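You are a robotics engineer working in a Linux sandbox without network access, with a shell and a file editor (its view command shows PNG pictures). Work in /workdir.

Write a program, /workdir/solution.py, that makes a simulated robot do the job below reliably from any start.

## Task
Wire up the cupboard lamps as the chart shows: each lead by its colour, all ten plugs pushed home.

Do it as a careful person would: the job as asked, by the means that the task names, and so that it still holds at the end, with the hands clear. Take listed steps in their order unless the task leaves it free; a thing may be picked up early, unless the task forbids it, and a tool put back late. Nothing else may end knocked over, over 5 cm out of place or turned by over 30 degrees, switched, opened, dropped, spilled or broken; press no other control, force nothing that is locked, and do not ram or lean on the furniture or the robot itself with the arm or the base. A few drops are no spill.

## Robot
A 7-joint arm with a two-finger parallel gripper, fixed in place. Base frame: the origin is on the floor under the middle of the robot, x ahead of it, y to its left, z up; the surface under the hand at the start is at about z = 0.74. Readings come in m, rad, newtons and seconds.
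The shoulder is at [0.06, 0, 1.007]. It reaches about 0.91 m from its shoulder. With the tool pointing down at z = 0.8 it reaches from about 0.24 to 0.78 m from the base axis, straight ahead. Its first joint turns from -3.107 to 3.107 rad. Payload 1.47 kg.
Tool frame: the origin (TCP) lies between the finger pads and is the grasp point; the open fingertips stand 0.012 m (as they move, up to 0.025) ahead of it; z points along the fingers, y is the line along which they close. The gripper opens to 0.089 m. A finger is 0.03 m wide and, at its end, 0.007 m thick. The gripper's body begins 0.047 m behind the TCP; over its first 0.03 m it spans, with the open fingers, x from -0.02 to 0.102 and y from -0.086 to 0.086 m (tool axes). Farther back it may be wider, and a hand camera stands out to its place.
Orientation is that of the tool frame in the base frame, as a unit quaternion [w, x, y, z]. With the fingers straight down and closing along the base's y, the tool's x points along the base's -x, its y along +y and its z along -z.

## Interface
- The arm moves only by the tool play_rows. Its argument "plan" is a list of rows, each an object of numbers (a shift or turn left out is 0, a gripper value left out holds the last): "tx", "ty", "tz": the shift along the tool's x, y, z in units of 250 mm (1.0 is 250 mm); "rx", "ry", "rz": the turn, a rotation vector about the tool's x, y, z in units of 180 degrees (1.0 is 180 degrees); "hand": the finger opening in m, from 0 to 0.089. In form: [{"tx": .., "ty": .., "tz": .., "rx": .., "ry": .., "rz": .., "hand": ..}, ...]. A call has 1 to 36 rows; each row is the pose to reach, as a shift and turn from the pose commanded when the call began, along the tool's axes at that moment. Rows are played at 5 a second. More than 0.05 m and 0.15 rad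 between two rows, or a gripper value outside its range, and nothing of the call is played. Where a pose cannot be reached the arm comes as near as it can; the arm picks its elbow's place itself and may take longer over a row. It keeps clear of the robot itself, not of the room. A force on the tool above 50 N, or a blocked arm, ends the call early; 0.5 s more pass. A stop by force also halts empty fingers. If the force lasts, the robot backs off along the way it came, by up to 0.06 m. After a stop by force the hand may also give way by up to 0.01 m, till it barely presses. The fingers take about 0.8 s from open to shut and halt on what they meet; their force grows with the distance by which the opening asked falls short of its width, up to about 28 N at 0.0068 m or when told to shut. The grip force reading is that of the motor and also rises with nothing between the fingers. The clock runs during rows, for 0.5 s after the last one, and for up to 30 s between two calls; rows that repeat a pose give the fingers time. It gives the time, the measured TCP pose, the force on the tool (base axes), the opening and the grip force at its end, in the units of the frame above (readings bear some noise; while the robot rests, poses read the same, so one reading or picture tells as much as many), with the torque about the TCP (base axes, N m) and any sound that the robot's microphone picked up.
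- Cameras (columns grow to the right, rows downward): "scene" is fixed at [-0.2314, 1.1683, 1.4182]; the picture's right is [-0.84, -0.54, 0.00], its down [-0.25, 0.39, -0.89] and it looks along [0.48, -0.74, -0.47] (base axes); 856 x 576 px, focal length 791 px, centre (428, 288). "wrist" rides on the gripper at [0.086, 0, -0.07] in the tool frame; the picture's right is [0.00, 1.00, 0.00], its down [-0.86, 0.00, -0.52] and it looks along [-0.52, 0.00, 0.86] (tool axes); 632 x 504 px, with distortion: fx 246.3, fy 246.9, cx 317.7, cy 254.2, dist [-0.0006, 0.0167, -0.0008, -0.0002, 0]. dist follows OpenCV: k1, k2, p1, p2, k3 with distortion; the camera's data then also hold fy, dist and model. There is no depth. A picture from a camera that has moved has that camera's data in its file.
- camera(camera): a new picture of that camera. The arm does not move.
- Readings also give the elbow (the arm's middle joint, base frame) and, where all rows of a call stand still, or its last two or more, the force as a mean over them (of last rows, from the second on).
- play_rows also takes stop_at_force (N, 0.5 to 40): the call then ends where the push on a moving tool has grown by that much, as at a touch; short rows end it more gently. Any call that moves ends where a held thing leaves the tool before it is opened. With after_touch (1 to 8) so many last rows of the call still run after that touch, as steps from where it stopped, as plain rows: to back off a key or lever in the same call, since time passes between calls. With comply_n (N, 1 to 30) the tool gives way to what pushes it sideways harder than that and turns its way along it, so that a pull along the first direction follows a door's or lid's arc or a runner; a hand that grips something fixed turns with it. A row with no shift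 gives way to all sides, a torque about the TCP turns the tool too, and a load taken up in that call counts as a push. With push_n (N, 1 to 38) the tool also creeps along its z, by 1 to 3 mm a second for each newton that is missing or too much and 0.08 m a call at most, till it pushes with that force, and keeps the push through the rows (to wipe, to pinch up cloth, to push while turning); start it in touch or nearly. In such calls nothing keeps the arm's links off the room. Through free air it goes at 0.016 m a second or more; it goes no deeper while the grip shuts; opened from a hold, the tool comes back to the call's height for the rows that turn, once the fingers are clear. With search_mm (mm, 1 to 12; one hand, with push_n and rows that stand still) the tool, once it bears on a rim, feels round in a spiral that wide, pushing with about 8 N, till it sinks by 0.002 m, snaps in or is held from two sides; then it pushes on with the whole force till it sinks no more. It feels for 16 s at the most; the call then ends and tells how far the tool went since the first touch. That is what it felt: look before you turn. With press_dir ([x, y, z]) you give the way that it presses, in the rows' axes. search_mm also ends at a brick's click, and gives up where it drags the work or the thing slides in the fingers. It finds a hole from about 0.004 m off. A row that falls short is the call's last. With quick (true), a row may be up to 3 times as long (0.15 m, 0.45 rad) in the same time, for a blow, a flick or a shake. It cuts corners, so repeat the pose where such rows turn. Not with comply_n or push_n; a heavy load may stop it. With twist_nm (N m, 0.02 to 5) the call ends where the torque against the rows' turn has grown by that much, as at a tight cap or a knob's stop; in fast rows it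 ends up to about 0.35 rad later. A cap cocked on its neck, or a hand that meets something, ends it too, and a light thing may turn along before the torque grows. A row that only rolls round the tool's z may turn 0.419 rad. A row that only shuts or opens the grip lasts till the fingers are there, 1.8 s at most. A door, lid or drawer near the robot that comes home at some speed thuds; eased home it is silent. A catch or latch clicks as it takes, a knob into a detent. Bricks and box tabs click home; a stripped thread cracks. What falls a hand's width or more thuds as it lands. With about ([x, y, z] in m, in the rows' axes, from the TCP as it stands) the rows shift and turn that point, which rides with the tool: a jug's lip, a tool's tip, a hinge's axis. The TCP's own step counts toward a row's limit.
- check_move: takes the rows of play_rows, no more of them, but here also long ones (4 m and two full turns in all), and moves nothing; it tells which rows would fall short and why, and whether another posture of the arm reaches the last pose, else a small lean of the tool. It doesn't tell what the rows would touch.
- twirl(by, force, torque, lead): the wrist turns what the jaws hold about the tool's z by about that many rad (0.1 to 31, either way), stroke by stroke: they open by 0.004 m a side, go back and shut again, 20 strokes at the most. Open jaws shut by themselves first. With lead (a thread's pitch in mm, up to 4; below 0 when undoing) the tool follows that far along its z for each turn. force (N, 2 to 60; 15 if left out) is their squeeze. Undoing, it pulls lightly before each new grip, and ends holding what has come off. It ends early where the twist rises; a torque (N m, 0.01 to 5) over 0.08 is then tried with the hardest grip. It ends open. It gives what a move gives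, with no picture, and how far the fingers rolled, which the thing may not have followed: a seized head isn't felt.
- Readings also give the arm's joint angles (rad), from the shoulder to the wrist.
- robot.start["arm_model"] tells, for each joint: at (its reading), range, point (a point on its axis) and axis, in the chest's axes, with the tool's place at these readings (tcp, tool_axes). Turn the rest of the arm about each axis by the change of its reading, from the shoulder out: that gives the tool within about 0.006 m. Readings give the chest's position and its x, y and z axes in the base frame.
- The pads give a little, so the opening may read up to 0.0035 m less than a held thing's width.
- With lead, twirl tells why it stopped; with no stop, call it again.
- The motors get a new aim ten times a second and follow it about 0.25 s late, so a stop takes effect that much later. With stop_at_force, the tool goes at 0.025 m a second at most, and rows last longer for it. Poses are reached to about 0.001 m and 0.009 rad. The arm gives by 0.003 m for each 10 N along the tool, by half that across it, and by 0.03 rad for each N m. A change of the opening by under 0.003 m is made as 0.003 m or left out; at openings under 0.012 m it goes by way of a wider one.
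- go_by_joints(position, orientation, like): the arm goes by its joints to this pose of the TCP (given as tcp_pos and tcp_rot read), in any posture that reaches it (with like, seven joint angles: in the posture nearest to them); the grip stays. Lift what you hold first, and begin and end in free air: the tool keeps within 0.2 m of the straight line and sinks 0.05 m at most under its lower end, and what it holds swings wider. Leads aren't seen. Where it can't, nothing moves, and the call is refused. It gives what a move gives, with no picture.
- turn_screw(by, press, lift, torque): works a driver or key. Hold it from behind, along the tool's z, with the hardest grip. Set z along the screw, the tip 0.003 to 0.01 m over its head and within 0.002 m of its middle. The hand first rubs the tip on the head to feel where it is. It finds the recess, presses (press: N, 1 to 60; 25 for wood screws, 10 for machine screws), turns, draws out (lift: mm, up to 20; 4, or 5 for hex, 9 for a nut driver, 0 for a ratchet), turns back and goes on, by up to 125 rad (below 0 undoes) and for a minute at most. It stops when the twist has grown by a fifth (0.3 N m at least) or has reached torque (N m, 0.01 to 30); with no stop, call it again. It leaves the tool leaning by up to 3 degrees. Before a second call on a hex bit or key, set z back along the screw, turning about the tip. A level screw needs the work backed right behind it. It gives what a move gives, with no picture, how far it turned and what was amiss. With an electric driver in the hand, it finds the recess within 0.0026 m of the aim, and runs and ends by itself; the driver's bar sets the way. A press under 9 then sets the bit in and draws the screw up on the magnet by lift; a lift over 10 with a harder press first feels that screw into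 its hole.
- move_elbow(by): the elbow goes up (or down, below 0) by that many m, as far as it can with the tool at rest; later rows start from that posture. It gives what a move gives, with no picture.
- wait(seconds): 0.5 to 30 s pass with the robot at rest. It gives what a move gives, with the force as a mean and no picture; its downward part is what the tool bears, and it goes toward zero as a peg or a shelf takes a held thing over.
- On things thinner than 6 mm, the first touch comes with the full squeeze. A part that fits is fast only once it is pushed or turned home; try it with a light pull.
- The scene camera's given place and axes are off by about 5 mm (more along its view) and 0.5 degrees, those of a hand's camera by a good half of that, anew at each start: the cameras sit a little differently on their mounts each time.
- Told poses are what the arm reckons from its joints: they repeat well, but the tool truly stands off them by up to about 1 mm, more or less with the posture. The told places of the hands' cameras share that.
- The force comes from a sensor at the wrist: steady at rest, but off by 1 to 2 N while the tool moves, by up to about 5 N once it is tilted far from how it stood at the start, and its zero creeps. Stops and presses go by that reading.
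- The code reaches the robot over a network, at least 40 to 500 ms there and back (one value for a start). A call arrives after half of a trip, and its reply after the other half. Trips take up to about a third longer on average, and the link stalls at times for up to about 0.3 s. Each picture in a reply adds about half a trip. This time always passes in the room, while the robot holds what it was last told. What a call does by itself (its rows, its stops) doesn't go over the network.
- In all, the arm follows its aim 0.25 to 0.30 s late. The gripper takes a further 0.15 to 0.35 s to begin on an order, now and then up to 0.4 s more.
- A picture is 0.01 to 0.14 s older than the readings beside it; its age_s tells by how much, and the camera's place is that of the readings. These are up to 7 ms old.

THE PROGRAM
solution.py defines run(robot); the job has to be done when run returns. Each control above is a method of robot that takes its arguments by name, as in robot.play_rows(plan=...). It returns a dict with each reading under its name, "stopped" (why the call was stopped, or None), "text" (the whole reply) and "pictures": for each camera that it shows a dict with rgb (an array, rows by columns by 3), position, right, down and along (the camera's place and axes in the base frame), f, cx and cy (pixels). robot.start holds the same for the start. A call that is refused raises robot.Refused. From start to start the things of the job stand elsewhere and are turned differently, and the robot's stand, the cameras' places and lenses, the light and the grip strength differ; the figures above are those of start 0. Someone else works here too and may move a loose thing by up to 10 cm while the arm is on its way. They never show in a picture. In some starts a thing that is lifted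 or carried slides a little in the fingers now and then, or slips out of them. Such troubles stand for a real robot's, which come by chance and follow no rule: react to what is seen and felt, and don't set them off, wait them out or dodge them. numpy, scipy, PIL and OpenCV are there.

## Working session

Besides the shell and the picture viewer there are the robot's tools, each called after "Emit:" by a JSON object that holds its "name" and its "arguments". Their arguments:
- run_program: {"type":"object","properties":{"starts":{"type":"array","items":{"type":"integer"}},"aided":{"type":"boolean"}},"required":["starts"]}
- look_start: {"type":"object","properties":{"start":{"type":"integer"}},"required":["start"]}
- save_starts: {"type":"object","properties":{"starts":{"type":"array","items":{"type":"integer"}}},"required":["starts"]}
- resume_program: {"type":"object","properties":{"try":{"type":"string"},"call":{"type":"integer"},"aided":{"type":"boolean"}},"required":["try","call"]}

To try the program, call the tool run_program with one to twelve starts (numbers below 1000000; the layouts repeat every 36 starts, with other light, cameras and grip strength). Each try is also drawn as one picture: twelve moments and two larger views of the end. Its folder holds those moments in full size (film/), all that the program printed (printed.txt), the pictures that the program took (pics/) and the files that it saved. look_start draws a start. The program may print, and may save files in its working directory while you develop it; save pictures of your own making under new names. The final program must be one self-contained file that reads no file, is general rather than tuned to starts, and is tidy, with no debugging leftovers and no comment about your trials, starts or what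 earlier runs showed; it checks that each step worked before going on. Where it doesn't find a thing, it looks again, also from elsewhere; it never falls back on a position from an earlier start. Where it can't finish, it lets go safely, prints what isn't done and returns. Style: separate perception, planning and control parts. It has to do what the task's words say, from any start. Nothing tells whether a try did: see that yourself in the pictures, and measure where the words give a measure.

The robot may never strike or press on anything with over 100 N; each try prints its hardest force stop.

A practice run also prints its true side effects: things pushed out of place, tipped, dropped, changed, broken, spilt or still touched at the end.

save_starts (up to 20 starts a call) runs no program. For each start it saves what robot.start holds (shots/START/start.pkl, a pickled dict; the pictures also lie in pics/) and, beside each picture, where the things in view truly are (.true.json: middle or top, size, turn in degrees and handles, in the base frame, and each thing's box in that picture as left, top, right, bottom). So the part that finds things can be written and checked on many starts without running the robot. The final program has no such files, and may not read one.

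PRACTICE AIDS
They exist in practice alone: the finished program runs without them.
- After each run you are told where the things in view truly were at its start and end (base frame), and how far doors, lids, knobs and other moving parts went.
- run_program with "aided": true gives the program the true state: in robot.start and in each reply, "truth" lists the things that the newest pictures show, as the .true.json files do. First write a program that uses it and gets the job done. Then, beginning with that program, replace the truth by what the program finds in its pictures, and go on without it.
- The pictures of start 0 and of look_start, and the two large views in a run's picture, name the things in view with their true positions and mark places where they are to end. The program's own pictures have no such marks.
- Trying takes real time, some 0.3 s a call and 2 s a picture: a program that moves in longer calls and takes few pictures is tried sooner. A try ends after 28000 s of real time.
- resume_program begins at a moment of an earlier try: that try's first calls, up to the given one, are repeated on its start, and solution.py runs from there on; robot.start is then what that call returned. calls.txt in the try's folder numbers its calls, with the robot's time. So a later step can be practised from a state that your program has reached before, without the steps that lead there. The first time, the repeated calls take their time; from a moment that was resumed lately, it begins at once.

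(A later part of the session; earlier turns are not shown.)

```bash
cd /workdir && cat src/00_head.py src/10_view.py src/20_bench.py
```

```text
"""Wire up the cupboard lamps: read the chart, then plug in both ends of the five leads.

Perception finds the rail, its sockets, the chart and the plugs in wrist pictures.
Planning chooses viewpoints, grasps, the order of work and where loose ends are laid.
Control moves the arm, checks each step and repeats what did not work.
"""
from collections import Counter
from dataclasses import dataclass
from functools import cached_property, lru_cache, partial
from itertools import product

import cv2
import numpy as np
from scipy.ndimage import label, maximum_filter
from scipy.optimize import least_squares, linear_sum_assignment
from scipy.spatial.transform import Rotation

# ======================================================================================
# Dimensions of the kit (m) and geometry
# ======================================================================================

TABLE_Z = 0.74
UP = np.array([0.0, 0.0, 1.0])

# Rail frame: the origin is on the table under the first socket; x runs along the rail to the
# lamps, y into the sockets, z up.
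SOCKETS = {"power unit OUT": 0.0, "dimmer IN": 0.085, "dimmer OUT": 0.135, "splitter IN": 0.22,
           "splitter A": 0.265, "splitter B": 0.30, "splitter C": 0.335,
           "sink lamp": 0.44, "rack lamp": 0.54, "coffee lamp": 0.64}
SOCKET_HEIGHT = 0.036
RAIL_SPAN, RAIL_DEPTH, RAIL_HEIGHT, CLAMP = (-0.114, 0.706), (-0.003, 0.089), 0.018, 0.022
UNIT_DEPTH = 0.072
UNITS = ((-0.085, 0.026, 0.058), (0.065, 0.155, 0.058), (0.2, 0.361, 0.058),  # from, to, top
         (0.404, 0.476, 0.065), (0.504, 0.576, 0.065), (0.604, 0.676, 0.065))

CHART_WIDTH, CHART_LENGTH, CHART_LEAN, CHART_BASE = 0.42, 0.305, np.radians(30), 0.193

# Plug frame: the origin is in the middle of the square body; x points to the barrel's tip.
PLUG_HALF, PLUG_FRONT, PLUG_TIP, PLUG_TAIL = 0.0064, 0.014, 0.024, -0.024
LEAD_LENGTH = {"black": 0.204, "grey": 0.204, "red": 0.224, "yellow": 0.375, "blue": 0.545}
COLOURS = tuple(LEAD_LENGTH)
OPENING = 0.022  # of the empty hand


def unit(v):
    return v / np.linalg.norm(v, axis=-1, keepdims=True)


def ramp(x, low, high):
    return np.clip((x - low) / (high - low), 0.0, 1.0)


def wrap(angle):
    return (angle + np.pi) % (2 * np.pi) - np.pi


def turn(rotvec):
    return cv2.Rodrigues(np.array(rotvec, float))[0]


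def turn_between(a, b):
    """The rotation vector, in the axes of a, that takes orientation a to b."""
    return Rotation.from_matrix(a.T @ b).as_rotvec()


def between(x, low, high):
    return (x >= low) & (x <= high)


def heading(direction):
    return np.arctan2(direction[1], direction[0])


@dataclass
class Frame:
    """A place p with axes R (as columns)."""
    p: np.ndarray
    R: np.ndarray

    def __matmul__(self, other):
        return Frame(self.out(other.p), self.R @ other.R)

    def inverse(self):
        return Frame(-self.p @ self.R, self.R.T)

    def out(self, points):
        return np.asarray(points, float) @ self.R.T + self.p

    def into(self, points):
        return (np.asarray(points, float) - self.p) @ self.R

    def shifted(self, by):
        return Frame(self.p + by, self.R)

    def offset(self, shift=(0, 0, 0), rotvec=(0, 0, 0)):
        """This frame, shifted and turned along its own axes."""
        return self @ Frame(np.array(shift, float), turn(rotvec))


def level_frame(x, y, z, yaw):
    return Frame(np.array([x, y, z], float), turn([0, 0, yaw]))


@dataclass
class Box:
    frame: Frame
    low: tuple
    high: tuple

    def distance(self, points):
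        """Signed distance of points from the box."""
        local = self.frame.into(points)
        gap = np.maximum(self.low - local, local - self.high)
        return np.linalg.norm(np.maximum(gap, 0), axis=-1) + np.minimum(gap.max(axis=-1), 0)

    def corners(self):
        return self.frame.out(list(product(*zip(self.low, self.high))))

    def hit(self, origin, rays):
        """How far each ray goes till it meets the box (inf for a miss)."""
        start = self.frame.into(origin)
        near, far = 0.0, np.inf
        for axis in range(3):
            slope = rays @ self.frame.R[:, axis].astype(np.float32) + 1e-9
            a = float(self.low[axis] - start[axis]) / slope
            b = float(self.high[axis] - start[axis]) / slope
            near, far = np.maximum(near, np.minimum(a, b)), np.minimum(far, np.maximum(a, b))
        return np.where(near < far, near, np.inf)


def plug_box(frame):
    return Box(frame, (PLUG_TAIL, -PLUG_HALF, -PLUG_HALF), (PLUG_FRONT + 0.006, PLUG_HALF, PLUG_HALF))


def fingertip_z(opening):
    """How far the fingertips stand ahead of the TCP: the fingers swing on parallel links."""
    return np.sqrt(0.055 ** 2 - (opening / 2 - 0.009) ** 2) - 0.030


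def hand_parts(opening):
    """The gripper as convex parts, each given by the corners of its two end faces (tool frame)."""
    def slab(z, half_x, y_low, y_high, x=0.0):
        return [(x - half_x, y_low, z), (x + half_x, y_low, z), (x + half_x, y_high, z), (x - half_x, y_high, z)]

    y, tip = opening / 2, fingertip_z(opening)
    sections = [slab(tip, 0.015, y, y + 0.007), slab(tip - 0.036, 0.016, y, y + 0.014),
                slab(tip - 0.058, 0.017, y, y + 0.035), slab(-0.09, 0.018, 0.01, 0.062)]
    finger = [np.array(a + b) for a, b in zip(sections, sections[1:])]
    body = [slab(-0.047, 0.022, -0.035, 0.035), slab(-0.075, 0.038, -0.052, 0.052), slab(-0.30, 0.06, -0.055, 0.055)]
    camera = slab(-0.05, 0.02, -0.022, 0.022, 0.085) + slab(-0.10, 0.025, -0.022, 0.022, 0.085)
    return (finger + [part * [1, -1, 1] for part in finger]
            + [np.array(a + b) for a, b in zip(body, body[1:])] + [np.array(camera)])


class Bench:
    """What stands still: the rail, the table top and the chart, as far as they are known."""

    def __init__(self):
        self.rail = None
        self.chart = None  # level frame at the middle of the chart's foot, axes like the rail's
        self.chart_at_first = None  # where it was first found
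        self.top = ((RAIL_SPAN[0] - 0.2, -0.2), (RAIL_SPAN[1] + 0.15, 0.35))  # table, in the rail frame
        self.plugged = {}  # socket: colour of the plug in it

    def rail_boxes(self):
        if self.rail is None:
            return []
        (x0, x1), (y0, y1) = RAIL_SPAN, RAIL_DEPTH
        return ([Box(self.rail, (x0, y0, 0), (x1, y1, RAIL_HEIGHT)),
                 Box(self.rail, (x0 - CLAMP, 0.027, 0), (x1 + CLAMP, 0.06, RAIL_HEIGHT + 0.003))]
                + [Box(self.rail, (a, 0, 0), (b, UNIT_DEPTH, top)) for a, b, top in UNITS])

    def place_chart(self, frame):
        self.chart, self.chart_at_first = frame, self.chart_at_first or frame

    def chart_sheet(self):
        """The chart's face: x to the right, y up the sheet, z out of it."""
        return self.chart.offset(rotvec=(np.pi / 2 - CHART_LEAN, 0, 0))

    def chart_boxes(self):
        if self.chart is None:
            return []
        half = CHART_WIDTH / 2 + 0.005
        return [Box(self.chart_sheet(), (-half, 0, -0.03), (half, CHART_LENGTH + 0.005, 0.003)),
                Box(self.chart, (-half, 0, 0), (half, CHART_BASE, 0.01))]

    def walls(self):
        """The room beyond the table's ends, where a wall may stand."""
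        if self.rail is None:
            return []
        (left, _), (right, _) = self.top
        return [Box(self.rail, (a, -2, -1), (b, 2, 2)) for a, b in ((left - 1, left + 0.025), (right - 0.025, right + 1))]

    def boxes(self):
        plugs = [plug_box(self.seat(socket)) for socket in self.plugged]
        return self.rail_boxes() + self.chart_boxes() + self.walls() + plugs

    def table_margin(self, points):
        """How far points lie inside the table's edges."""
        local = self.rail.into(points)[..., :2]
        return np.minimum(local - self.top[0], self.top[1] - local).min(axis=-1)

    def seat(self, socket):
        """The frame of a plug that is home in this socket."""
        return self.rail.offset((SOCKETS[socket], -PLUG_FRONT, SOCKET_HEIGHT), (0, 0, np.pi / 2))


# ======================================================================================
# Perception: pictures
# ======================================================================================

@lru_cache(maxsize=4)
def pixel_rays(shape, focal, centre, dist):
    """The unit ray of each pixel, in the camera's axes."""
    matrix = np.array([[focal[0], 0, centre[0]], [0, focal[1], centre[1]], [0, 0, 1]])
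    pixels = np.indices(shape)[::-1].reshape(2, -1).T.astype(np.float32)
    flat = cv2.undistortPoints(pixels[:, None], matrix, np.array(dist))[:, 0]
    return unit(np.c_[flat, np.ones(len(flat))]).reshape(*shape, 3).astype(np.float32)


def blur(image, sigma):
    return cv2.GaussianBlur(np.asarray(image, np.float32), (0, 0), sigma)


def local_mean(image, weight, sigma, default):
    """A wide weighted blur, which tends to the default where there is no weight."""
    size = image.shape[1::-1]
    weight = weight.astype(np.float32)[..., None]
    stack = cv2.resize(np.dstack([image * weight, weight]), None, fx=0.25, fy=0.25, interpolation=cv2.INTER_AREA)
    stack = blur(stack, sigma / 4)
    mean = (stack[..., :-1] + 0.01 * default) / (stack[..., -1:] + 0.01)
    return cv2.resize(mean.astype(np.float32), size)


class View:
    """One wrist picture, with its camera and what its pixels show.

    `mount` is how the camera truly sits relative to its told place: a shift and a turn.
    """

    def __init__(self, picture, tool, opening, bench, mount):
        self.picture, self.tool, self.opening, self.bench = picture, tool, opening, bench
        self.rgb = np.asarray(picture["rgb"])
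        self.shape = self.rgb.shape[:2]
        axes = np.array([picture["right"], picture["down"], picture["along"]], float).T
        self.told = Frame(np.array(picture["position"], float), Rotation.from_matrix(axes).as_matrix())
        self.camera = self.told.offset(mount[:3], mount[3:])
        self.focal = (float(picture["f"]), float(picture.get("fy", picture["f"])))
        self.centre = (float(picture["cx"]), float(picture["cy"]))
        self.dist = tuple(float(k) for k in picture.get("dist", np.zeros(5)))

    def renewed(self, mount):
        """The same picture, read with what is now known of the camera and the bench."""
        return View(self.picture, self.tool, self.opening, self.bench, mount)

    def project(self, points, camera=None):
        local = (camera or self.camera).into(points)
        depth = np.maximum(local[..., 2], 1e-3)
        x, y = np.clip(local[..., 0] / depth, -4, 4), np.clip(local[..., 1] / depth, -4, 4)
        k1, k2, p1, p2, k3 = self.dist
        r2 = x * x + y * y
        gain = 1 + r2 * (k1 + r2 * (k2 + r2 * k3))
        bent = [x * gain + 2 * p1 * x * y + p2 * (r2 + 2 * x * x), y * gain + p1 * (r2 + 2 * y * y) + 2 * p2 * x * y]
        return np.stack(bent, axis=-1) * self.focal + self.centre

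    def sample(self, image, points):
        """The image's values where a 2-D array of points shows; 0 outside the picture."""
        pixels = self.project(points).astype(np.float32)
        return cv2.remap(np.asarray(image, np.float32), pixels[..., 0], pixels[..., 1], cv2.INTER_LINEAR)

    def outline(self, parts, margin):
        """Mask of convex parts, widened by a margin in pixels."""
        mask = np.zeros(self.shape, np.uint8)
        for part in parts:
            if self.camera.into(part)[:, 2].max() > 0.02:
                cv2.fillConvexPoly(mask, cv2.convexHull(np.round(self.project(part)).astype(np.int32)), 1)
        return cv2.dilate(mask, np.ones((2 * margin + 1,) * 2, np.uint8)) > 0

    @cached_property
    def rays(self):
        return pixel_rays(self.shape, self.focal, self.centre, self.dist) @ self.camera.R.T.astype(np.float32)

    @cached_property
    def open_sight(self):
        """The pixels that the gripper doesn't cover."""
        parts = hand_parts(self.opening)
        fingers = self.outline([self.tool.out(part) for part in parts[:6]], 6)
        palm_row = self.project(self.tool.out([0.024, 0, -0.047]))[1]
        fingers[int(min(palm_row, 0.84 * self.shape[0])):] = True
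        return ~fingers

    @cached_property
    def rail_range(self):
        """For each pixel, how far away the rail or a unit on it is."""
        return self._range(self.bench.rail_boxes())

    @cached_property
    def chart_range(self):
        return self._range(self.bench.chart_boxes())

    def _range(self, boxes):
        coarse = np.ascontiguousarray(self.rays[::2, ::2])
        nearest = np.full(coarse.shape[:2], np.inf, np.float32)
        for box in boxes:
            nearest = np.minimum(nearest, box.hit(self.camera.p, coarse))
        nearest = cv2.erode(np.minimum(nearest, 9).astype(np.float32), np.ones((3, 3), np.uint8))
        return nearest.repeat(2, 0).repeat(2, 1)[:self.shape[0], :self.shape[1]]

    @cached_property
    def over_table(self):
        """The pixels in open sight whose rays end on the table top, unless something stands on it."""
        reach = (self.camera.p[2] - TABLE_Z) / np.maximum(-self.rays[..., 2], 0.02)
        if self.bench.rail is None:
            inside = reach < 0.7
        else:
            inside = self.bench.table_margin(self.camera.p + self.rays * reach[..., None]) > 0.003
        return inside & self.open_sight & (self.chart_range > 5)

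    @cached_property
    def on_table(self):
        return self.over_table & (self.rail_range > 5)

    @cached_property
    def tones(self):
        """Per pixel: log red over green, log green over blue, log brightness."""
        level = np.log(blur(self.rgb, 0.7) + 6)
        return np.dstack([level[..., 0] - level[..., 1], level[..., 1] - level[..., 2], level[..., 1]])

    @cached_property
    def wood(self):
        """The tones of the bare table near each pixel, with its light, shade and sheen."""
        region = self.on_table if self.on_table.sum() > 2000 else self.open_sight
        warmth = self.tones[..., 0] + self.tones[..., 1]
        low, high = np.percentile(warmth[region], [40, 90])
        usual = np.median(self.tones[region & (warmth >= low) & (warmth <= high)], axis=0)
        off = self.tones - usual
        bare = region & (warmth > 0.55 * (usual[0] + usual[1])) & (off[..., 0] < 0.15) & (off[..., 1] < 0.2)
        bare = cv2.erode(bare.astype(np.uint8), np.ones((3, 3), np.uint8))
        return local_mean(self.tones, bare, 12, usual)

    @cached_property
    def relative(self):
        return self.tones - self.wood

    @cached_property
    def paleness(self):
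        """0 for wood, about 1 for anything white, grey or black."""
        return -(self.relative[..., 0] + self.relative[..., 1]) / np.clip(self.wood[..., 0] + self.wood[..., 1], 0.3, 0.62)

    @cached_property
    def darkness(self):
        """How much darker each pixel is than its surroundings, for things no wider than a plug."""
        size = 2 * int(0.013 * self.focal[0] / max(self.camera.p[2] - TABLE_Z, 0.1)) + 1
        level = np.ascontiguousarray(self.tones[..., 2])
        return cv2.morphologyEx(level, cv2.MORPH_BLACKHAT, cv2.getStructuringElement(cv2.MORPH_ELLIPSE, (size, size)))

    @cached_property
    def evidence(self):
        """For each lead colour, how much each pixel shows it (0 to 1); grey counts as black too."""
        red_green, green_blue = self.relative[..., 0], self.relative[..., 1]
        blue = ramp(-(self.tones[..., 0] + self.tones[..., 1]) - 0.4 * (red_green + green_blue), 0.45, 0.85)
        red = ramp(red_green - 0.3 * np.maximum(green_blue, 0), 0.1, 0.36)
        yellow = ramp(green_blue - np.abs(red_green), 0.14, 0.46)
        plain = (1 - blue) * (1 - red) * (1 - yellow)
        grey = ramp(self.paleness, 0.25, 0.7) * plain
        black = np.maximum(grey, ramp(self.darkness, 0.35, 0.8) * plain)
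        return {"red": red, "yellow": yellow, "blue": blue, "black": black, "grey": grey}

    def telling(self, colour, place=None):
        """The pixels that tell whether something of this colour is at this place, or on the table."""
        if colour in ("black", "grey"):
            mask = self.on_table
        else:
            distance = 5 if place is None else np.linalg.norm(place - self.camera.p)
            mask = self.open_sight & (self.rail_range > distance) & (self.chart_range > 5)
        seats = [self.bench.seat(socket) for socket in self.bench.plugged]
        others = [plug_box(seat).corners() for seat in seats if place is None or np.linalg.norm(seat.p - place) > 0.015]
        return mask & ~self.outline(others, 2)


def grid(frame, xs, ys, z=0.0):
    """Points of a plane in this frame; rows go along y."""
    x, y = np.meshgrid(xs, ys)
    return frame.out(np.dstack([x, y, np.full_like(x, z)]))


def mosaic(views, images, masks, points):
    """The mean of the images over the points, nearer views counting more; and where anything was seen."""
    total = weights = 0.0
    for view, image, mask in zip(views, images, masks):
        weight = (view.sample(mask, points) > 0.99) / np.linalg.norm(points - view.camera.p, axis=-1) ** 6
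        values = view.sample(image, points).reshape(*weight.shape, -1)
        total, weights = total + values * weight[..., None], weights + weight
    return (total / np.maximum(weights, 1e-9)[..., None]).astype(np.float32), weights > 0


def peak(scores):
    """Row and column of the highest score, to a fraction of a pixel."""
    index = np.unravel_index(scores.argmax(), scores.shape)
    place = np.array(index, float)
    for axis, line in enumerate((scores[:, index[1]], scores[index[0]])):
        i = index[axis]
        if 0 < i < len(line) - 1:
            place[axis] += 0.5 * (line[i - 1] - line[i + 1]) / min(line[i - 1] - 2 * line[i] + line[i + 1], -1e-9)
    return place


# ======================================================================================
# Perception: rail, sockets, table and chart
# ======================================================================================

def match_on_table(views, images, masks, around, spans, z, pattern, pattern_spans, step=0.004):
    """Find a pattern(x, y) on a level plane, turned by up to 20 degrees from the frame `around`.

    Returns the pattern's frame and the correlation.
    """
    xs, ys = (np.arange(a, b, step) for a, b in spans)
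    px, py = (np.arange(a, b, step) for a, b in pattern_spans)
    template = blur(pattern(*np.meshgrid(px, py)), 0.8)
    full_contrast = ((template - template.mean(axis=(0, 1))) ** 2).sum()
    middle = np.array([xs.mean(), ys.mean(), 0])
    best = None, -1.0

    def trial(angle):
        frame = around.offset(middle, (0, 0, angle)).offset(-middle)
        picture, _ = mosaic(views, images, masks, grid(frame, xs, ys, z))
        contrast = cv2.matchTemplate(picture, template, cv2.TM_CCOEFF) / full_contrast
        scores = np.nan_to_num(cv2.matchTemplate(picture, template, cv2.TM_CCOEFF_NORMED)) * ramp(contrast, 0.1, 0.3)
        row, column = peak(scores)
        return frame.offset((xs[0] + column * step - px[0], ys[0] + row * step - py[0], 0)), scores.max()

    angle = 0.0
    for reach, count in ((20, 11), (2, 5), (0.5, 3)):
        for candidate in angle + np.radians(np.linspace(-reach, reach, count)):
            found = trial(candidate)
            if found[1] > best[1]:
                best, angle = found, candidate
    return best


def find_rail(views):
    """The rail's frame, to a few mm: a pale strip on the wood with one dark and five bright units."""
    def pattern(x, y):
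        strip = between(x, *RAIL_SPAN) & between(y, -0.003, 0.083)
        shade = -0.2 * strip
        for index, (a, b, _) in enumerate(UNITS):
            shade[between(x, a, b) & between(y, 0, UNIT_DEPTH)] = 0.3 if index else -0.6
        return np.dstack([strip, shade])

    images = [blur(np.dstack([np.clip(view.paleness, 0, 1), np.clip(view.relative[..., 2], -0.7, 0.4)]), 1.5)
              for view in views]
    frame, score = match_on_table(
        views, images, [view.open_sight for view in views], level_frame(0, 0, TABLE_Z, -np.pi / 2),
        ((-0.92, 0.56), (0.22, 0.95)), 0.052, pattern, ((-0.16, 0.75), (-0.04, 0.125)))
    return frame if score > 0.5 else None


def spot_sockets(view, rail, slack):
    """(socket index, pixel) of each socket's ring that the view shows within `slack` of its expected place."""
    step, half = 0.00035, 24
    radius = np.hypot(*np.meshgrid(*[np.arange(-half, half + 1) * step] * 2))
    shifts = int(slack / step)
    offsets = np.arange(-half - shifts, half + shifts + 1) * step
    grey = view.rgb.astype(np.float32).mean(axis=2)
    found = []
    for index, along in enumerate(SOCKETS.values()):
        face = rail.offset((along, 0, SOCKET_HEIGHT), (np.pi / 2, 0, 0))
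        sight = face.into(view.camera.p)
        if np.linalg.norm(sight) > 0.26 or unit(sight)[2] < 0.35:
            continue
        if view.sample(view.open_sight, grid(face, [-0.008, 0.008], [-0.008, 0.008])).min() < 1:
            continue
        ring, housing = (0.75, 1.0) if index else (1.0, 0.3)
        template = blur(np.select([radius < 0.0033, radius < 0.0074], [0.0, ring], housing), 1.5)
        scores = cv2.matchTemplate(view.sample(grey, grid(face, offsets, offsets)), template, cv2.TM_CCOEFF_NORMED)
        place = peak(scores) - shifts
        if scores.max() > 0.88 and np.abs(place).max() < shifts - 1:
            found.append((index, view.project(face.out([place[1] * step, place[0] * step, 0]))))
    return found


def fit_sockets(views, rail, mount):
    """Refine the rail's frame and the camera's mount so that all socket sightings agree.

    Returns both, and whether the sightings bear the result out.
    """
    places = np.array([(along, 0, SOCKET_HEIGHT) for along in SOCKETS.values()])
    spread = np.array([0.02, 0.02, 0.0007, 0.05] + [0.004] * 3 + [0.008] * 3)
    start, x = rail, np.r_[np.zeros(4), mount]
    for slack in (0.016, 0.014, 0.004):
        sightings = [(view, spot_sockets(view.renewed(x[4:]), rail, slack)) for view in views]
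        sightings = [(view, [i for i, _ in seen], np.array([px for _, px in seen])) for view, seen in sightings if seen]
        if len(sightings) < 3:
            return start, mount, False

        def errors(x):
            sockets = start.offset(x[:3], (0, 0, x[3])).out(places)
            misses = [view.project(sockets[indices], view.told.offset(x[4:7], x[7:])) - pixels
                      for view, indices, pixels in sightings]
            return np.r_[np.concatenate(misses).ravel() / 0.5, x / spread]

        fit = least_squares(errors, x, x_scale=spread, loss="soft_l1")
        x = fit.x
        rail = start.offset(x[:3], (0, 0, x[3]))
    seen = {index for _, indices, _ in sightings for index in indices}
    sound = len(seen) >= 6 and len(sightings) > 0.7 * len(views) and np.median(np.abs(fit.fun[:-len(x)])) < 1.2
    return rail.shifted(UP * (TABLE_Z - rail.p[2])), x[4:], sound


def find_table(views, bench):
    """The corners of the table top in the rail frame, as far as the wood can be seen to go.

    A wall may have the wood's hue, so the shorter of the two ends beyond the rail counts for both.
    """
    step = 0.004
    xs, ys = np.arange(-0.36, 0.96, step), np.arange(-0.36, -0.02, step)
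    tones, seen = mosaic(views, [blur(view.tones, 1.5) for view in views], [view.open_sight for view in views],
                         grid(bench.rail, xs, ys))
    near = seen & between(xs, *RAIL_SPAN) & between(ys, -0.12, -0.03)[:, None]
    usual = np.median(tones[near], axis=0)
    wood = seen & (tones[..., 1] > 0.68 * usual[1]) & (tones[..., 0] > 0.55 * usual[0])

    def edge(is_wood, places):
        return places[np.argmax(np.cumsum(is_wood - 0.5))]

    columns = between(xs, *RAIL_SPAN)
    front = edge((wood[:, columns].sum(axis=1) / np.maximum(seen[:, columns].sum(axis=1), 1))[::-1], ys[::-1])
    share = wood[ys > front].sum(axis=0) / np.maximum(seen[ys > front].sum(axis=0), 1)
    left, right = edge(share[xs < 0][::-1], xs[xs < 0][::-1]), edge(share[xs > 0], xs[xs > 0])
    spare = min(RAIL_SPAN[0] - left, right - RAIL_SPAN[1])
    return (RAIL_SPAN[0] - spare, front), (RAIL_SPAN[1] + spare, bench.top[1][1])


def find_chart(views, bench):
    """The frame of the chart's foot: a straight pale edge behind the rail."""
    def pattern(x, y):
        return (np.abs(x) < CHART_WIDTH / 2) & (y > 0)

    images = [np.clip(view.paleness, 0, 1) * (1 - view.evidence["blue"]) * ramp(view.relative[..., 2], -0.5, -0.15)
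              for view in views]
    frame, score = match_on_table(
        views, images, [view.open_sight & (view.rail_range > 5) for view in views], bench.rail,
        ((-0.3, 0.9), (0.05, 0.4)), 0.002, pattern, ((-0.25, 0.25), (-0.028, 0.024)), step=0.003)
    return frame if score > 0.6 else None


INKS = {"black": (0.82, 0.82, 0.8), "grey": (0.36, 0.33, 0.28), "red": (0.2, 0.8, 0.78),
        "yellow": (0.0, 0.2, 0.8), "blue": (0.82, 0.6, 0.2)}  # the share of red, green and blue light they take


def read_chart(view, sheet):
    """For each colour, the two sockets that the chart joins with it; None if it can't be read.

    The chart draws the terminals side by side in the order of the sockets, each with its lead below it.
    """
    points = grid(sheet, np.arange(-0.19, 0.2, 0.001), np.arange(0.11, 0.21, 0.001))
    picture = blur(view.sample(view.rgb, points), 0.6)
    paper = blur(cv2.morphologyEx(picture, cv2.MORPH_CLOSE, np.ones((31, 31), np.uint8)), 3)
    names = [colour for colour in COLOURS for _ in range(2)]
    votes = Counter()
    for row in 1 - picture / np.maximum(paper, 1):
        strength = row.max(axis=1)
        strokes, count = label(strength > 0.2)
        if count == len(SOCKETS):
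            inks = np.array([row[np.argmax(strength * (strokes == i + 1))] for i in range(count)])
            misfit = np.linalg.norm(inks[:, None] - [INKS[name] for name in names], axis=2)
            terminals, choices = linear_sum_assignment(misfit)
            if misfit[terminals, choices].max() < 0.45:
                votes[tuple(names[i] for i in choices)] += 1
    if not votes or max(votes.values()) < max(6, 0.8 * sum(votes.values())):
        return None
    colours = max(votes, key=votes.get)
    return {colour: [socket for socket, c in zip(SOCKETS, colours) if c == colour] for colour in COLOURS}


PRINT_STEP = 0.002


def chart_print(view, sheet):
    """The lines and letters on and round the chart's face, laid flat."""
    points = grid(sheet, np.arange(-0.31, 0.31, PRINT_STEP), np.arange(-0.05, 0.355, PRINT_STEP))
    level = np.log(np.maximum(view.sample(view.rgb.min(axis=2), points), 20))
    return blur(np.minimum(cv2.morphologyEx(level, cv2.MORPH_BLACKHAT, np.ones((7, 7), np.uint8)), 0.7), 2)


def chart_shift(before, now):
    """How far the chart has slid along its foot between two prints; None if too little of it shows."""
    rows, columns = int(0.055 / PRINT_STEP), int(0.105 / PRINT_STEP)
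    scores = cv2.matchTemplate(now, before[rows:-rows, columns:-columns], cv2.TM_CCOEFF_NORMED)
    return (peak(scores)[1] - columns) * PRINT_STEP if scores.max() > 0.2 else None
```

```bash
cd /workdir && cat src/30_plugs.py src/40_plan.py
```

```text
# ======================================================================================
# Perception: plugs and cords
# ======================================================================================

@dataclass
class Plug:
    colour: str
    frame: Frame
    match: float  # how well the pictures agree with it, 0 to 1


@dataclass
class Pinch:
    """A cord that runs in under the chart's foot."""
    along: float  # where it crosses the foot
    cord: list  # frames on its stretch in front of the chart, from the foot outwards


def round_part(*rings):
    """Corners of a round part along the plug's axis, from (x, radius) pairs."""
    angles = np.linspace(0, 2 * np.pi, 10, endpoint=False)
    return np.array([(x, radius * np.cos(a), radius * np.sin(a)) for x, radius in rings for a in angles])


PLUG_BODY = np.array(list(product((-PLUG_FRONT, PLUG_FRONT), *[(-PLUG_HALF, PLUG_HALF)] * 2)))
PLUG_BOOT = round_part((-PLUG_FRONT, 0.0042), (PLUG_TAIL, 0.0028))
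PLUG_BARREL = round_part((PLUG_FRONT, 0.00275), (PLUG_TIP, 0.00275))
CORD_ROOT = round_part((PLUG_TAIL, 0.003), (PLUG_TAIL - 0.012, 0.007))


def hull_distance(corners, pixels):
    """Signed distance of pixels from the convex hull of projected corners."""
    hull = corners[cv2.convexHull(corners.astype(np.float32), returnPoints=False)[:, 0]]
    edges = np.roll(hull, -1, axis=0) - hull
    normals = edges[:, ::-1] * [1, -1] / (np.linalg.norm(edges, axis=1, keepdims=True) + 1e-9)
    return (pixels @ normals.T - (hull * normals).sum(axis=1)).max(axis=1)


def plug_distance(view, frame, pixels, parts=(PLUG_BODY, PLUG_BOOT)):
    return np.min([hull_distance(view.project(frame.out(part)), pixels) for part in parts], axis=0)


def pixels_around(view, frame, margin):
    """The pixels (x, y) of the picture in a box round the plug."""
    corners = view.project(frame.out(np.r_[PLUG_BODY, PLUG_BARREL, CORD_ROOT]))
    low = np.clip(corners.min(axis=0) - margin, 0, view.shape[::-1]).astype(int)
    high = np.clip(corners.max(axis=0) + margin, 0, view.shape[::-1]).astype(int)
    return np.mgrid[low[0]:high[0], low[1]:high[1]].reshape(2, -1).T


def outline_samples(view, colour, frame, band):
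    """The telling pixels within a band (m) of the plug's outline, and the evidence in them."""
    width = band * view.focal[0] / np.linalg.norm(frame.p - view.camera.p)
    pixels = pixels_around(view, frame, width)
    if len(pixels):
        gap = plug_distance(view, frame, pixels)
        vague = (plug_distance(view, frame, pixels, (PLUG_BARREL, CORD_ROOT)) < 1.5) & (gap > -1.5)
        telling = view.telling(colour, frame.p)[pixels[:, 1], pixels[:, 0]]
        pixels = pixels[(np.abs(gap) < width) & ~vague & telling]
    return pixels, view.evidence[colour][pixels[:, 1], pixels[:, 0]]


def fit_plug(views, colour, guess, spread=(0.01, 0.01, 0.0003, 0.01, 0.01, 0.4)):
    """Fit a plug's outline in all views; `spread` is how far the guess may be off along and about its axes."""
    spread = np.r_[spread, 0.4]
    x = np.zeros(7)  # shift, turn, and how many pixels the outline looks too wide
    for band, softness in ((0.007, 3.0), (0.005, 1.5), (0.003, 1.2)):
        samples = [(view, *outline_samples(view, colour, guess.offset(x[:3], x[3:6]), band)) for view in views]
        samples = [sample for sample in samples if len(sample[1]) > 30]
        if not samples:
            return Plug(colour, guess, 0.0)

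        def errors(x):
            frame = guess.offset(x[:3], x[3:6])
            misses = [0.5 - 0.5 * np.tanh((plug_distance(view, frame, pixels) - x[6]) / softness) - seen
                      for view, pixels, seen in samples]
            return np.r_[np.concatenate(misses), 0.5 * x / spread]

        x = least_squares(lambda u: errors(u * spread), x / spread, xtol=1e-3, ftol=1e-3, max_nfev=20).x * spread
    frame = guess.offset(x[:3], x[3:6])
    return Plug(colour, frame, agreement(views, colour, frame))


def mean_over(views, images, masks, frame, xs, ys, z=0.0):
    """The mean of the images on a patch of the plug's frame, or nan where too little of it shows."""
    values, seen = mosaic(views, images, masks, grid(frame, xs, ys, z))
    return float(values[seen].mean()) if seen.mean() > 0.3 else np.nan


def agreement(views, colour, frame):
    """How much of the plug's body shows its colour, less what spills out at its sides."""
    inside, outside = [], []
    for view in views:
        pixels = pixels_around(view, frame, 8)
        distance = np.linalg.norm(frame.p - view.camera.p)
        pixels = pixels[view.telling(colour, frame.p)[pixels[:, 1], pixels[:, 0]]]
        if len(pixels):
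            gap = plug_distance(view, frame, pixels) * distance / view.focal[0]
            seen = view.evidence[colour][pixels[:, 1], pixels[:, 0]]
            inside.extend(seen[gap < -0.001])
            outside.extend(seen[between(gap, 0.0015, 0.004)])
    return float(np.mean(inside) - np.mean(outside)) if len(inside) > 40 and len(outside) > 20 else 0.0


def shade_of(views, frame, limit):
    """Black or grey, by how dark the plug's body and boot are; None for a shadow, which keeps the wood's hue."""
    images, masks = [view.darkness for view in views], [view.on_table for view in views]
    patch = np.linspace(-0.012, 0.012, 9), np.linspace(-0.005, 0.005, 5)
    if mean_over(views, [np.clip(view.paleness, -1, 2) for view in views], masks, frame, *patch) < 0.3:
        return None
    body = mean_over(views, images, masks, frame, *patch)
    boot = mean_over(views, images, masks, frame, np.linspace(-0.024, -0.016, 5), np.linspace(-0.001, 0.001, 3))
    return "black" if np.nan_to_num(body, nan=boot) + np.nan_to_num(boot, nan=body) > limit else "grey"


def cord_follows(views, colour, frame):
    """How surely a cord of this colour leaves the plug's tail, -1 to 1; below 0 it leaves at the front."""
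    images = [view.evidence[colour] for view in views]
    masks = [view.telling(colour, frame.p) for view in views]

    def unbroken(way):
        points = grid(frame, way * np.linspace(0.016, 0.04, 17), np.linspace(-0.005, 0.005, 11), -0.001)
        values, seen = mosaic(views, images, masks, points)
        across = np.where(seen.all(axis=0), values[..., 0].max(axis=0), 0.5)
        return np.minimum.accumulate(np.minimum(1.5 * across, 1)).mean()

    return unbroken(-1) - unbroken(1)


def identify_plug(views, colour, guess, trust=0.0):
    """Fit a plug near the guess, either way round, and tell black from grey and from a shadow.

    `trust` favours the given colour: from close by, the hand's own shadow darkens a grey plug and dulls a black one.
    """
    fits = [fit_plug(views, colour, frame) for frame in (guess, guess.offset(rotvec=(0, 0, np.pi)))]
    plug = max(fits, key=lambda fit: fit.match + 0.3 * cord_follows(views, colour, fit.frame))
    if colour in ("black", "grey"):
        shade = shade_of(views, plug.frame, 0.9 + (trust if colour == "grey" else -trust))
        if shade is None:
            return Plug(colour, plug.frame, 0.0)
        if shade != colour:
            plug = fit_plug(views, shade, plug.frame)
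    plug.match += 0.3 * min(cord_follows(views, colour, plug.frame) - 0.5, 0.0)
    return plug


class TableMap:
    """The evidence of each colour, seen from above, over a patch of the table."""

    STEP = 0.0015

    def __init__(self, views, frame, x_span, y_span, height):
        self.views, self.frame = views, frame
        self.xs, self.ys = np.arange(*x_span, self.STEP), np.arange(*y_span, self.STEP)
        self.points = grid(frame, self.xs, self.ys, height)
        self.layers = {colour: self._layer(colour, [view.evidence[colour] for view in views]) for colour in COLOURS}

    def _layer(self, colour, images):
        return mosaic(self.views, images, [view.telling(colour) for view in self.views], self.points)[0][..., 0]

    def taken(self, but=None):
        """The points of the table on which something lies, but for the lead of one colour."""
        dark = self._layer("black", [view.darkness for view in self.views]) > 0.38
        layers = dict(self.layers, black=self.layers["black"] * dark,
                      grey=self.layers["grey"] * ~maximum_filter(dark, 5))
        return self.points[np.max([layers[colour] for colour in COLOURS if colour != but], axis=0) > 0.35]

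    def plug_guesses(self, colour):
        """Frames of the blobs that have a plug's size, best first."""
        offsets = np.arange(-14, 15) * self.STEP
        x, y = np.meshgrid(offsets, offsets)
        angles = np.radians(np.arange(0, 180, 10))
        scores = []
        for angle in angles:
            along, across = np.abs(x * np.cos(angle) + y * np.sin(angle)), np.abs(y * np.cos(angle) - x * np.sin(angle))
            body, beside = (along < 0.014) & (across < 0.0055), (along < 0.018) & between(across, 0.0085, 0.012)
            kernel = body / body.sum() - 0.6 * beside / beside.sum()
            scores.append(cv2.filter2D(self.layers[colour], -1, kernel.astype(np.float32)))
        best, turned = np.max(scores, axis=0), np.argmax(scores, axis=0)
        best = best + 0.02 * blur(best, 3)
        peaks = np.argwhere((best == maximum_filter(best, 11)) & (best > 0.52))
        peaks = sorted(map(tuple, peaks), key=lambda peak: -best[peak])
        return [Frame(np.r_[self.points[peak][:2], TABLE_Z + PLUG_HALF], self.frame.R @ turn([0, 0, angles[turned[peak]]]))
                for peak in peaks]


def find_plugs(table_map, loose):
    """The plugs on the map; `loose` tells how many of each colour are not in a socket."""
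    plugs = []
    for colour in sorted({"black" if colour == "grey" else colour for colour in loose if loose[colour]}):
        for guess in table_map.plug_guesses(colour)[:12]:
            views = sorted(table_map.views, key=lambda view: np.linalg.norm(view.camera.p - guess.p))[:3]
            plugs.append(identify_plug(views, colour, guess))
    distinct = []
    for plug in sorted(plugs, key=lambda plug: -plug.match):
        if (plug.match > 0.5 and sum(other.colour == plug.colour for other in distinct) < loose[plug.colour]
                and all(plug_box(other.frame).distance(plug.frame.p) > 0.002 for other in distinct)):
            distinct.append(plug)
    return distinct


def find_pinch(views, chart, colour, plugs):
    """Where the chart pinches the cord of this colour; None if it doesn't.

    To reach a plug that is not in front of the chart, the cord must cross the line of its foot: beside it or under it.
    """
    images, masks = [view.evidence[colour] for view in views], [view.open_sight for view in views]

    def cord_at(xs, ys):
        """The cord's foremost place (chart frame) at each of these x where it shows."""
        shows = mosaic(views, images, masks, grid(chart, xs, ys, 0.002))[0][..., 0] > 0.4
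        return np.c_[xs, ys[shows.argmax(axis=0)] + 0.001][shows.any(axis=0)]

    half, foot = CHART_WIDTH / 2, np.array([-0.004, -0.003])
    blocked = [side for side in (-1, 1) if not len(cord_at(side * np.arange(half + 0.002, half + 0.35, 0.001), foot))]
    in_front = sum(plug.colour == colour and chart.into(plug.frame.p)[1] < 0 for plug in plugs)
    touches = [x for side in blocked for x, _ in cord_at(side * np.arange(0.0, half, 0.001), foot)]
    if in_front >= len(blocked) or not touches:
        return None
    along = max(touches, key=abs)
    line = cord_at(along - np.sign(along) * np.arange(0.07, 0.24, 0.01), np.arange(-0.09, -0.002, 0.001))
    return Pinch(along, [chart.offset((*place, 0), (0, 0, heading(last - onward)))
                         for last, place, onward in zip(line, line[2:], line[4:])])


def gap_by_edges(view, seat):
    """Roughly how far a plug stands out from its seat, by the two end edges of its top."""
    xs, gaps = np.arange(-0.028, 0.018, 0.00025), np.arange(-0.002, PLUG_TIP - PLUG_FRONT, 0.00025)
    top = view.sample(np.log(view.rgb + 12.0), grid(seat, xs, np.linspace(-0.0055, 0.0055, 12), PLUG_HALF))
    edges = np.sqrt(np.linalg.norm(np.gradient(top, axis=1), axis=2).mean(axis=0))
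    return gaps[np.argmax(sum(np.interp(end - gaps, xs, edges) for end in (PLUG_FRONT, -PLUG_FRONT)))]


def socket_gap(views, bench, socket):
    """How far the plug in a socket stands out from home; None if no plug of its colour shows there.

    The outline tells it more finely than the edges, unless something on the table beneath leads it astray.
    """
    seat, colour = bench.seat(socket), bench.plugged[socket]
    views = sorted(views, key=lambda view: np.linalg.norm(view.camera.p - seat.p))[:2]
    rough = gap_by_edges(views[0], seat)
    plug = fit_plug(views, colour, seat.offset((-rough, 0, 0)), (0.005, 0.0005, 0.0005, 0.1, 0.01, 0.01))
    fine = -seat.into(plug.frame.p)[0]
    gap = max(fine if abs(fine - rough) < 0.003 else rough, 0.0)
    return gap if agreement(views, colour, seat.offset((-gap, 0, 0))) > 0.4 else None
# ======================================================================================
# Planning: the arm's reach and the hand's room
# ======================================================================================

FINGERS_DOWN = np.diag([1.0, -1.0, -1.0])
CAMERA_PLACE = np.array([0.086, 0.0, -0.07])
CAMERA_TILT = np.radians(31)


def tool_axes(yaw, roll=0.0, pitch=0.0):
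    """Fingers down with the camera's side towards `yaw`; a pitch leans the fingers that way."""
    return turn([0, 0, yaw]) @ turn([roll, 0, 0]) @ turn([0, -pitch, 0]) @ FINGERS_DOWN


class Kinematics:
    """The arm's joints, solved with the elbow up over the line from the shoulder to the wrist."""

    FREE = np.array([1, 1, 0, 1, 1, 1, 1])

    def __init__(self, start):
        model = start["arm_model"]
        chest = Frame(np.array(start["chest position"]), np.array(start["chest axes"]).T)
        self.zero = np.array(model["at"])
        self.points, self.axes = chest.out(model["point"]), unit(np.array(model["axis"]) @ chest.R.T)
        axes = Rotation.from_matrix(chest.R @ np.array(model["tool_axes"]).T).as_matrix()
        self.tool = Frame(chest.out(model["tcp"]), axes)
        self.shoulder = self.points[1]
        self.limits = np.array(model["range"]) + [0.05, -0.05]
        self.limits[3, 0] = 0.68  # the elbow stays bent
        self.limits[5, 0] = 0.12  # the wrist stays bent

    def bearing(self, point):
        return np.arctan2(point[1] - self.shoulder[1], point[0] - self.shoulder[0])

    def forward(self, joints):
        moved, points, axes = Frame(np.zeros(3), np.eye(3)), [], []
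        for point, axis, change in zip(self.points, self.axes, joints - self.zero):
            points.append(moved.out(point))
            axes.append(moved.R @ axis)
            rotation = turn(axis * change)
            moved = moved @ Frame(point - rotation @ point, rotation)
        return moved @ self.tool, np.array(points), np.array(axes)

    def solve(self, pose):
        """Joint angles for this tool pose, or None if it is out of easy reach."""
        if np.linalg.norm(pose.out([0, 0, -0.247]) - self.shoulder) > 0.73:
            return None
        _, _, _, yaw, _, _ = self.coordinates(pose)
        bearing = self.bearing(pose.p)
        joints = np.array([bearing, 0, 0, 2.0, 0, 1.1, np.clip(bearing - yaw, -3.0, 3.0)])
        for _ in range(25):
            miss, change = self._correction(joints, pose, self.FREE)
            if miss < 3e-4:
                return joints if np.all(between(joints, *self.limits.T)) else None
            joints += change * min(1.0, 0.5 / np.abs(change).max())
        return None

    def follow(self, poses):
        """The places of the elbow and the wrist on the way through close-set poses, as the joints turn least."""
        joints, places = self.solve(poses[0]), []
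        for pose in poses:
            for _ in range(2):
                joints += self._correction(joints, pose, np.ones(7))[1]
            places.extend(self.forward(joints)[1][[3, 5]])
        return np.array(places)

    def _correction(self, joints, pose, free):
        """How far the tool is from the pose, and the least turn of the free joints towards it."""
        tool, points, axes = self.forward(joints)
        error = np.r_[pose.p - tool.p, 0.3 * tool.R @ turn_between(tool.R, pose.R)]
        jacobian = np.r_[np.cross(axes, tool.p - points).T, 0.3 * axes.T] * free
        return np.linalg.norm(error), jacobian.T @ np.linalg.solve(jacobian @ jacobian.T + 1e-4 * np.eye(6), error)

    def coordinates(self, pose):
        """Place, yaw, roll and pitch; between two of these the last joint never meets its end."""
        yaw, roll, pitch = Rotation.from_matrix(pose.R @ FINGERS_DOWN).as_euler("ZXY")
        bearing = self.bearing(pose.p)
        return np.r_[pose.p, bearing + wrap(yaw - bearing), roll, -pitch]

    def blend(self, a, b, shares):
        """Poses on the way from a to b."""
        first, last = self.coordinates(a), self.coordinates(b)
        return [Frame(c[:3], tool_axes(*c[3:])) for c in first + np.outer(shares, last - first)]


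@lru_cache(maxsize=1)
def hand_points():
    """Points all over the gripper's surface, densest on the fingers."""
    points = []
    for part in hand_parts(OPENING):
        count = 7 if part[:, 2].max() > 0 else 5
        shares = np.linspace(0, 1, count)
        for level in shares:
            a, b, c, d = part[:4] + level * (part[4:] - part[:4])
            for u, v in product(shares, repeat=2):
                if level == 0 or u in (0, 1) or v in (0, 1):
                    points.append((1 - v) * (a + u * (b - a)) + v * (d + u * (c - d)))
    return np.array(points)


def clearance(poses, boxes):
    """The least distance of the gripper from the boxes, over these poses."""
    points = np.concatenate([pose.out(hand_points()) for pose in poses])
    return min((box.distance(points).min() for box in boxes), default=np.inf)


def plan_view(kinematics, boxes, eye, target, yaws):
    """A tool pose with the camera at or near the eye and the target in open sight, or None.

    `yaws` are the preferred directions of the camera's side of the hand.
    """
    eye, target = np.array(eye, float), np.array(target, float)
    outward = kinematics.bearing(eye)
    easy = kinematics.shoulder + 0.5 * np.array([np.cos(outward), np.sin(outward), 0])
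    for give in (0.0, 0.03, 0.06, 0.1, 0.15):
        place = eye + give * unit(np.r_[(easy - eye)[:2], 1e-6]) + UP * give / 2
        for yaw, pitch in product([*yaws, outward], (0.0, 0.25, 0.5, 0.75, 1.0, 1.25, -0.25)):
            axes = tool_axes(yaw, 0, pitch)
            pose = Frame(place - axes @ CAMERA_PLACE, axes)
            back, side, ahead = (target - place) @ axes @ turn([0, -CAMERA_TILT, 0]) * [-1, 1, 1]
            if not (between(back, -0.72 * ahead, 0.0) and abs(side) < 0.95 * ahead):
                continue
            if (pose.out(hand_points())[:, 2].min() > TABLE_Z + 0.05
                    and clearance([pose], boxes) > 0.015 and kinematics.solve(pose) is not None):
                return pose
    return None


def raised(pose, height):
    return pose.shifted(UP * max(0.0, height - pose.p[2]))


def swing_is_free(kinematics, bench, joints, goal):
    """Whether the hand stays clear when all joints turn evenly from these angles to those of the goal."""
    last = kinematics.solve(goal)
    if last is None:
        return False
    poses = [kinematics.forward(angles)[0] for angles in np.linspace(joints, last, 15)]
    lowest = min(pose.out(hand_points())[:, 2].min() for pose in poses)
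    return lowest > TABLE_Z + 0.075 and clearance(poses, bench.boxes()) > 0.025


def plan_travel(kinematics, bench, start, goal):
    """Waypoints that take the empty hand from one pose to another, over the rail and round the chart."""
    def free(route):
        poses = [pose for a, b in zip([start] + route, route) for pose in kinematics.blend(a, b, np.linspace(0, 1, 7))]
        return clearance(poses, bench.boxes()) >= min(0.015, at_ends - 0.001)

    at_ends = clearance([start, goal], bench.boxes())
    low = TABLE_Z + 0.085
    routes = [[raised(start, height), raised(goal, height), goal] for height in (low, low + 0.05)]
    if bench.rail is not None:
        def over_rail(pose):
            along, depth, _ = bench.rail.into(pose.p)
            return raised(pose, low + 0.06).shifted(-bench.rail.R[:, 1] * max(0.0, depth - 0.02))
        routes.append([raised(start, low + 0.06), over_rail(start), over_rail(goal), raised(goal, low + 0.06), goal])
    return next(filter(free, routes), routes[-1])
```

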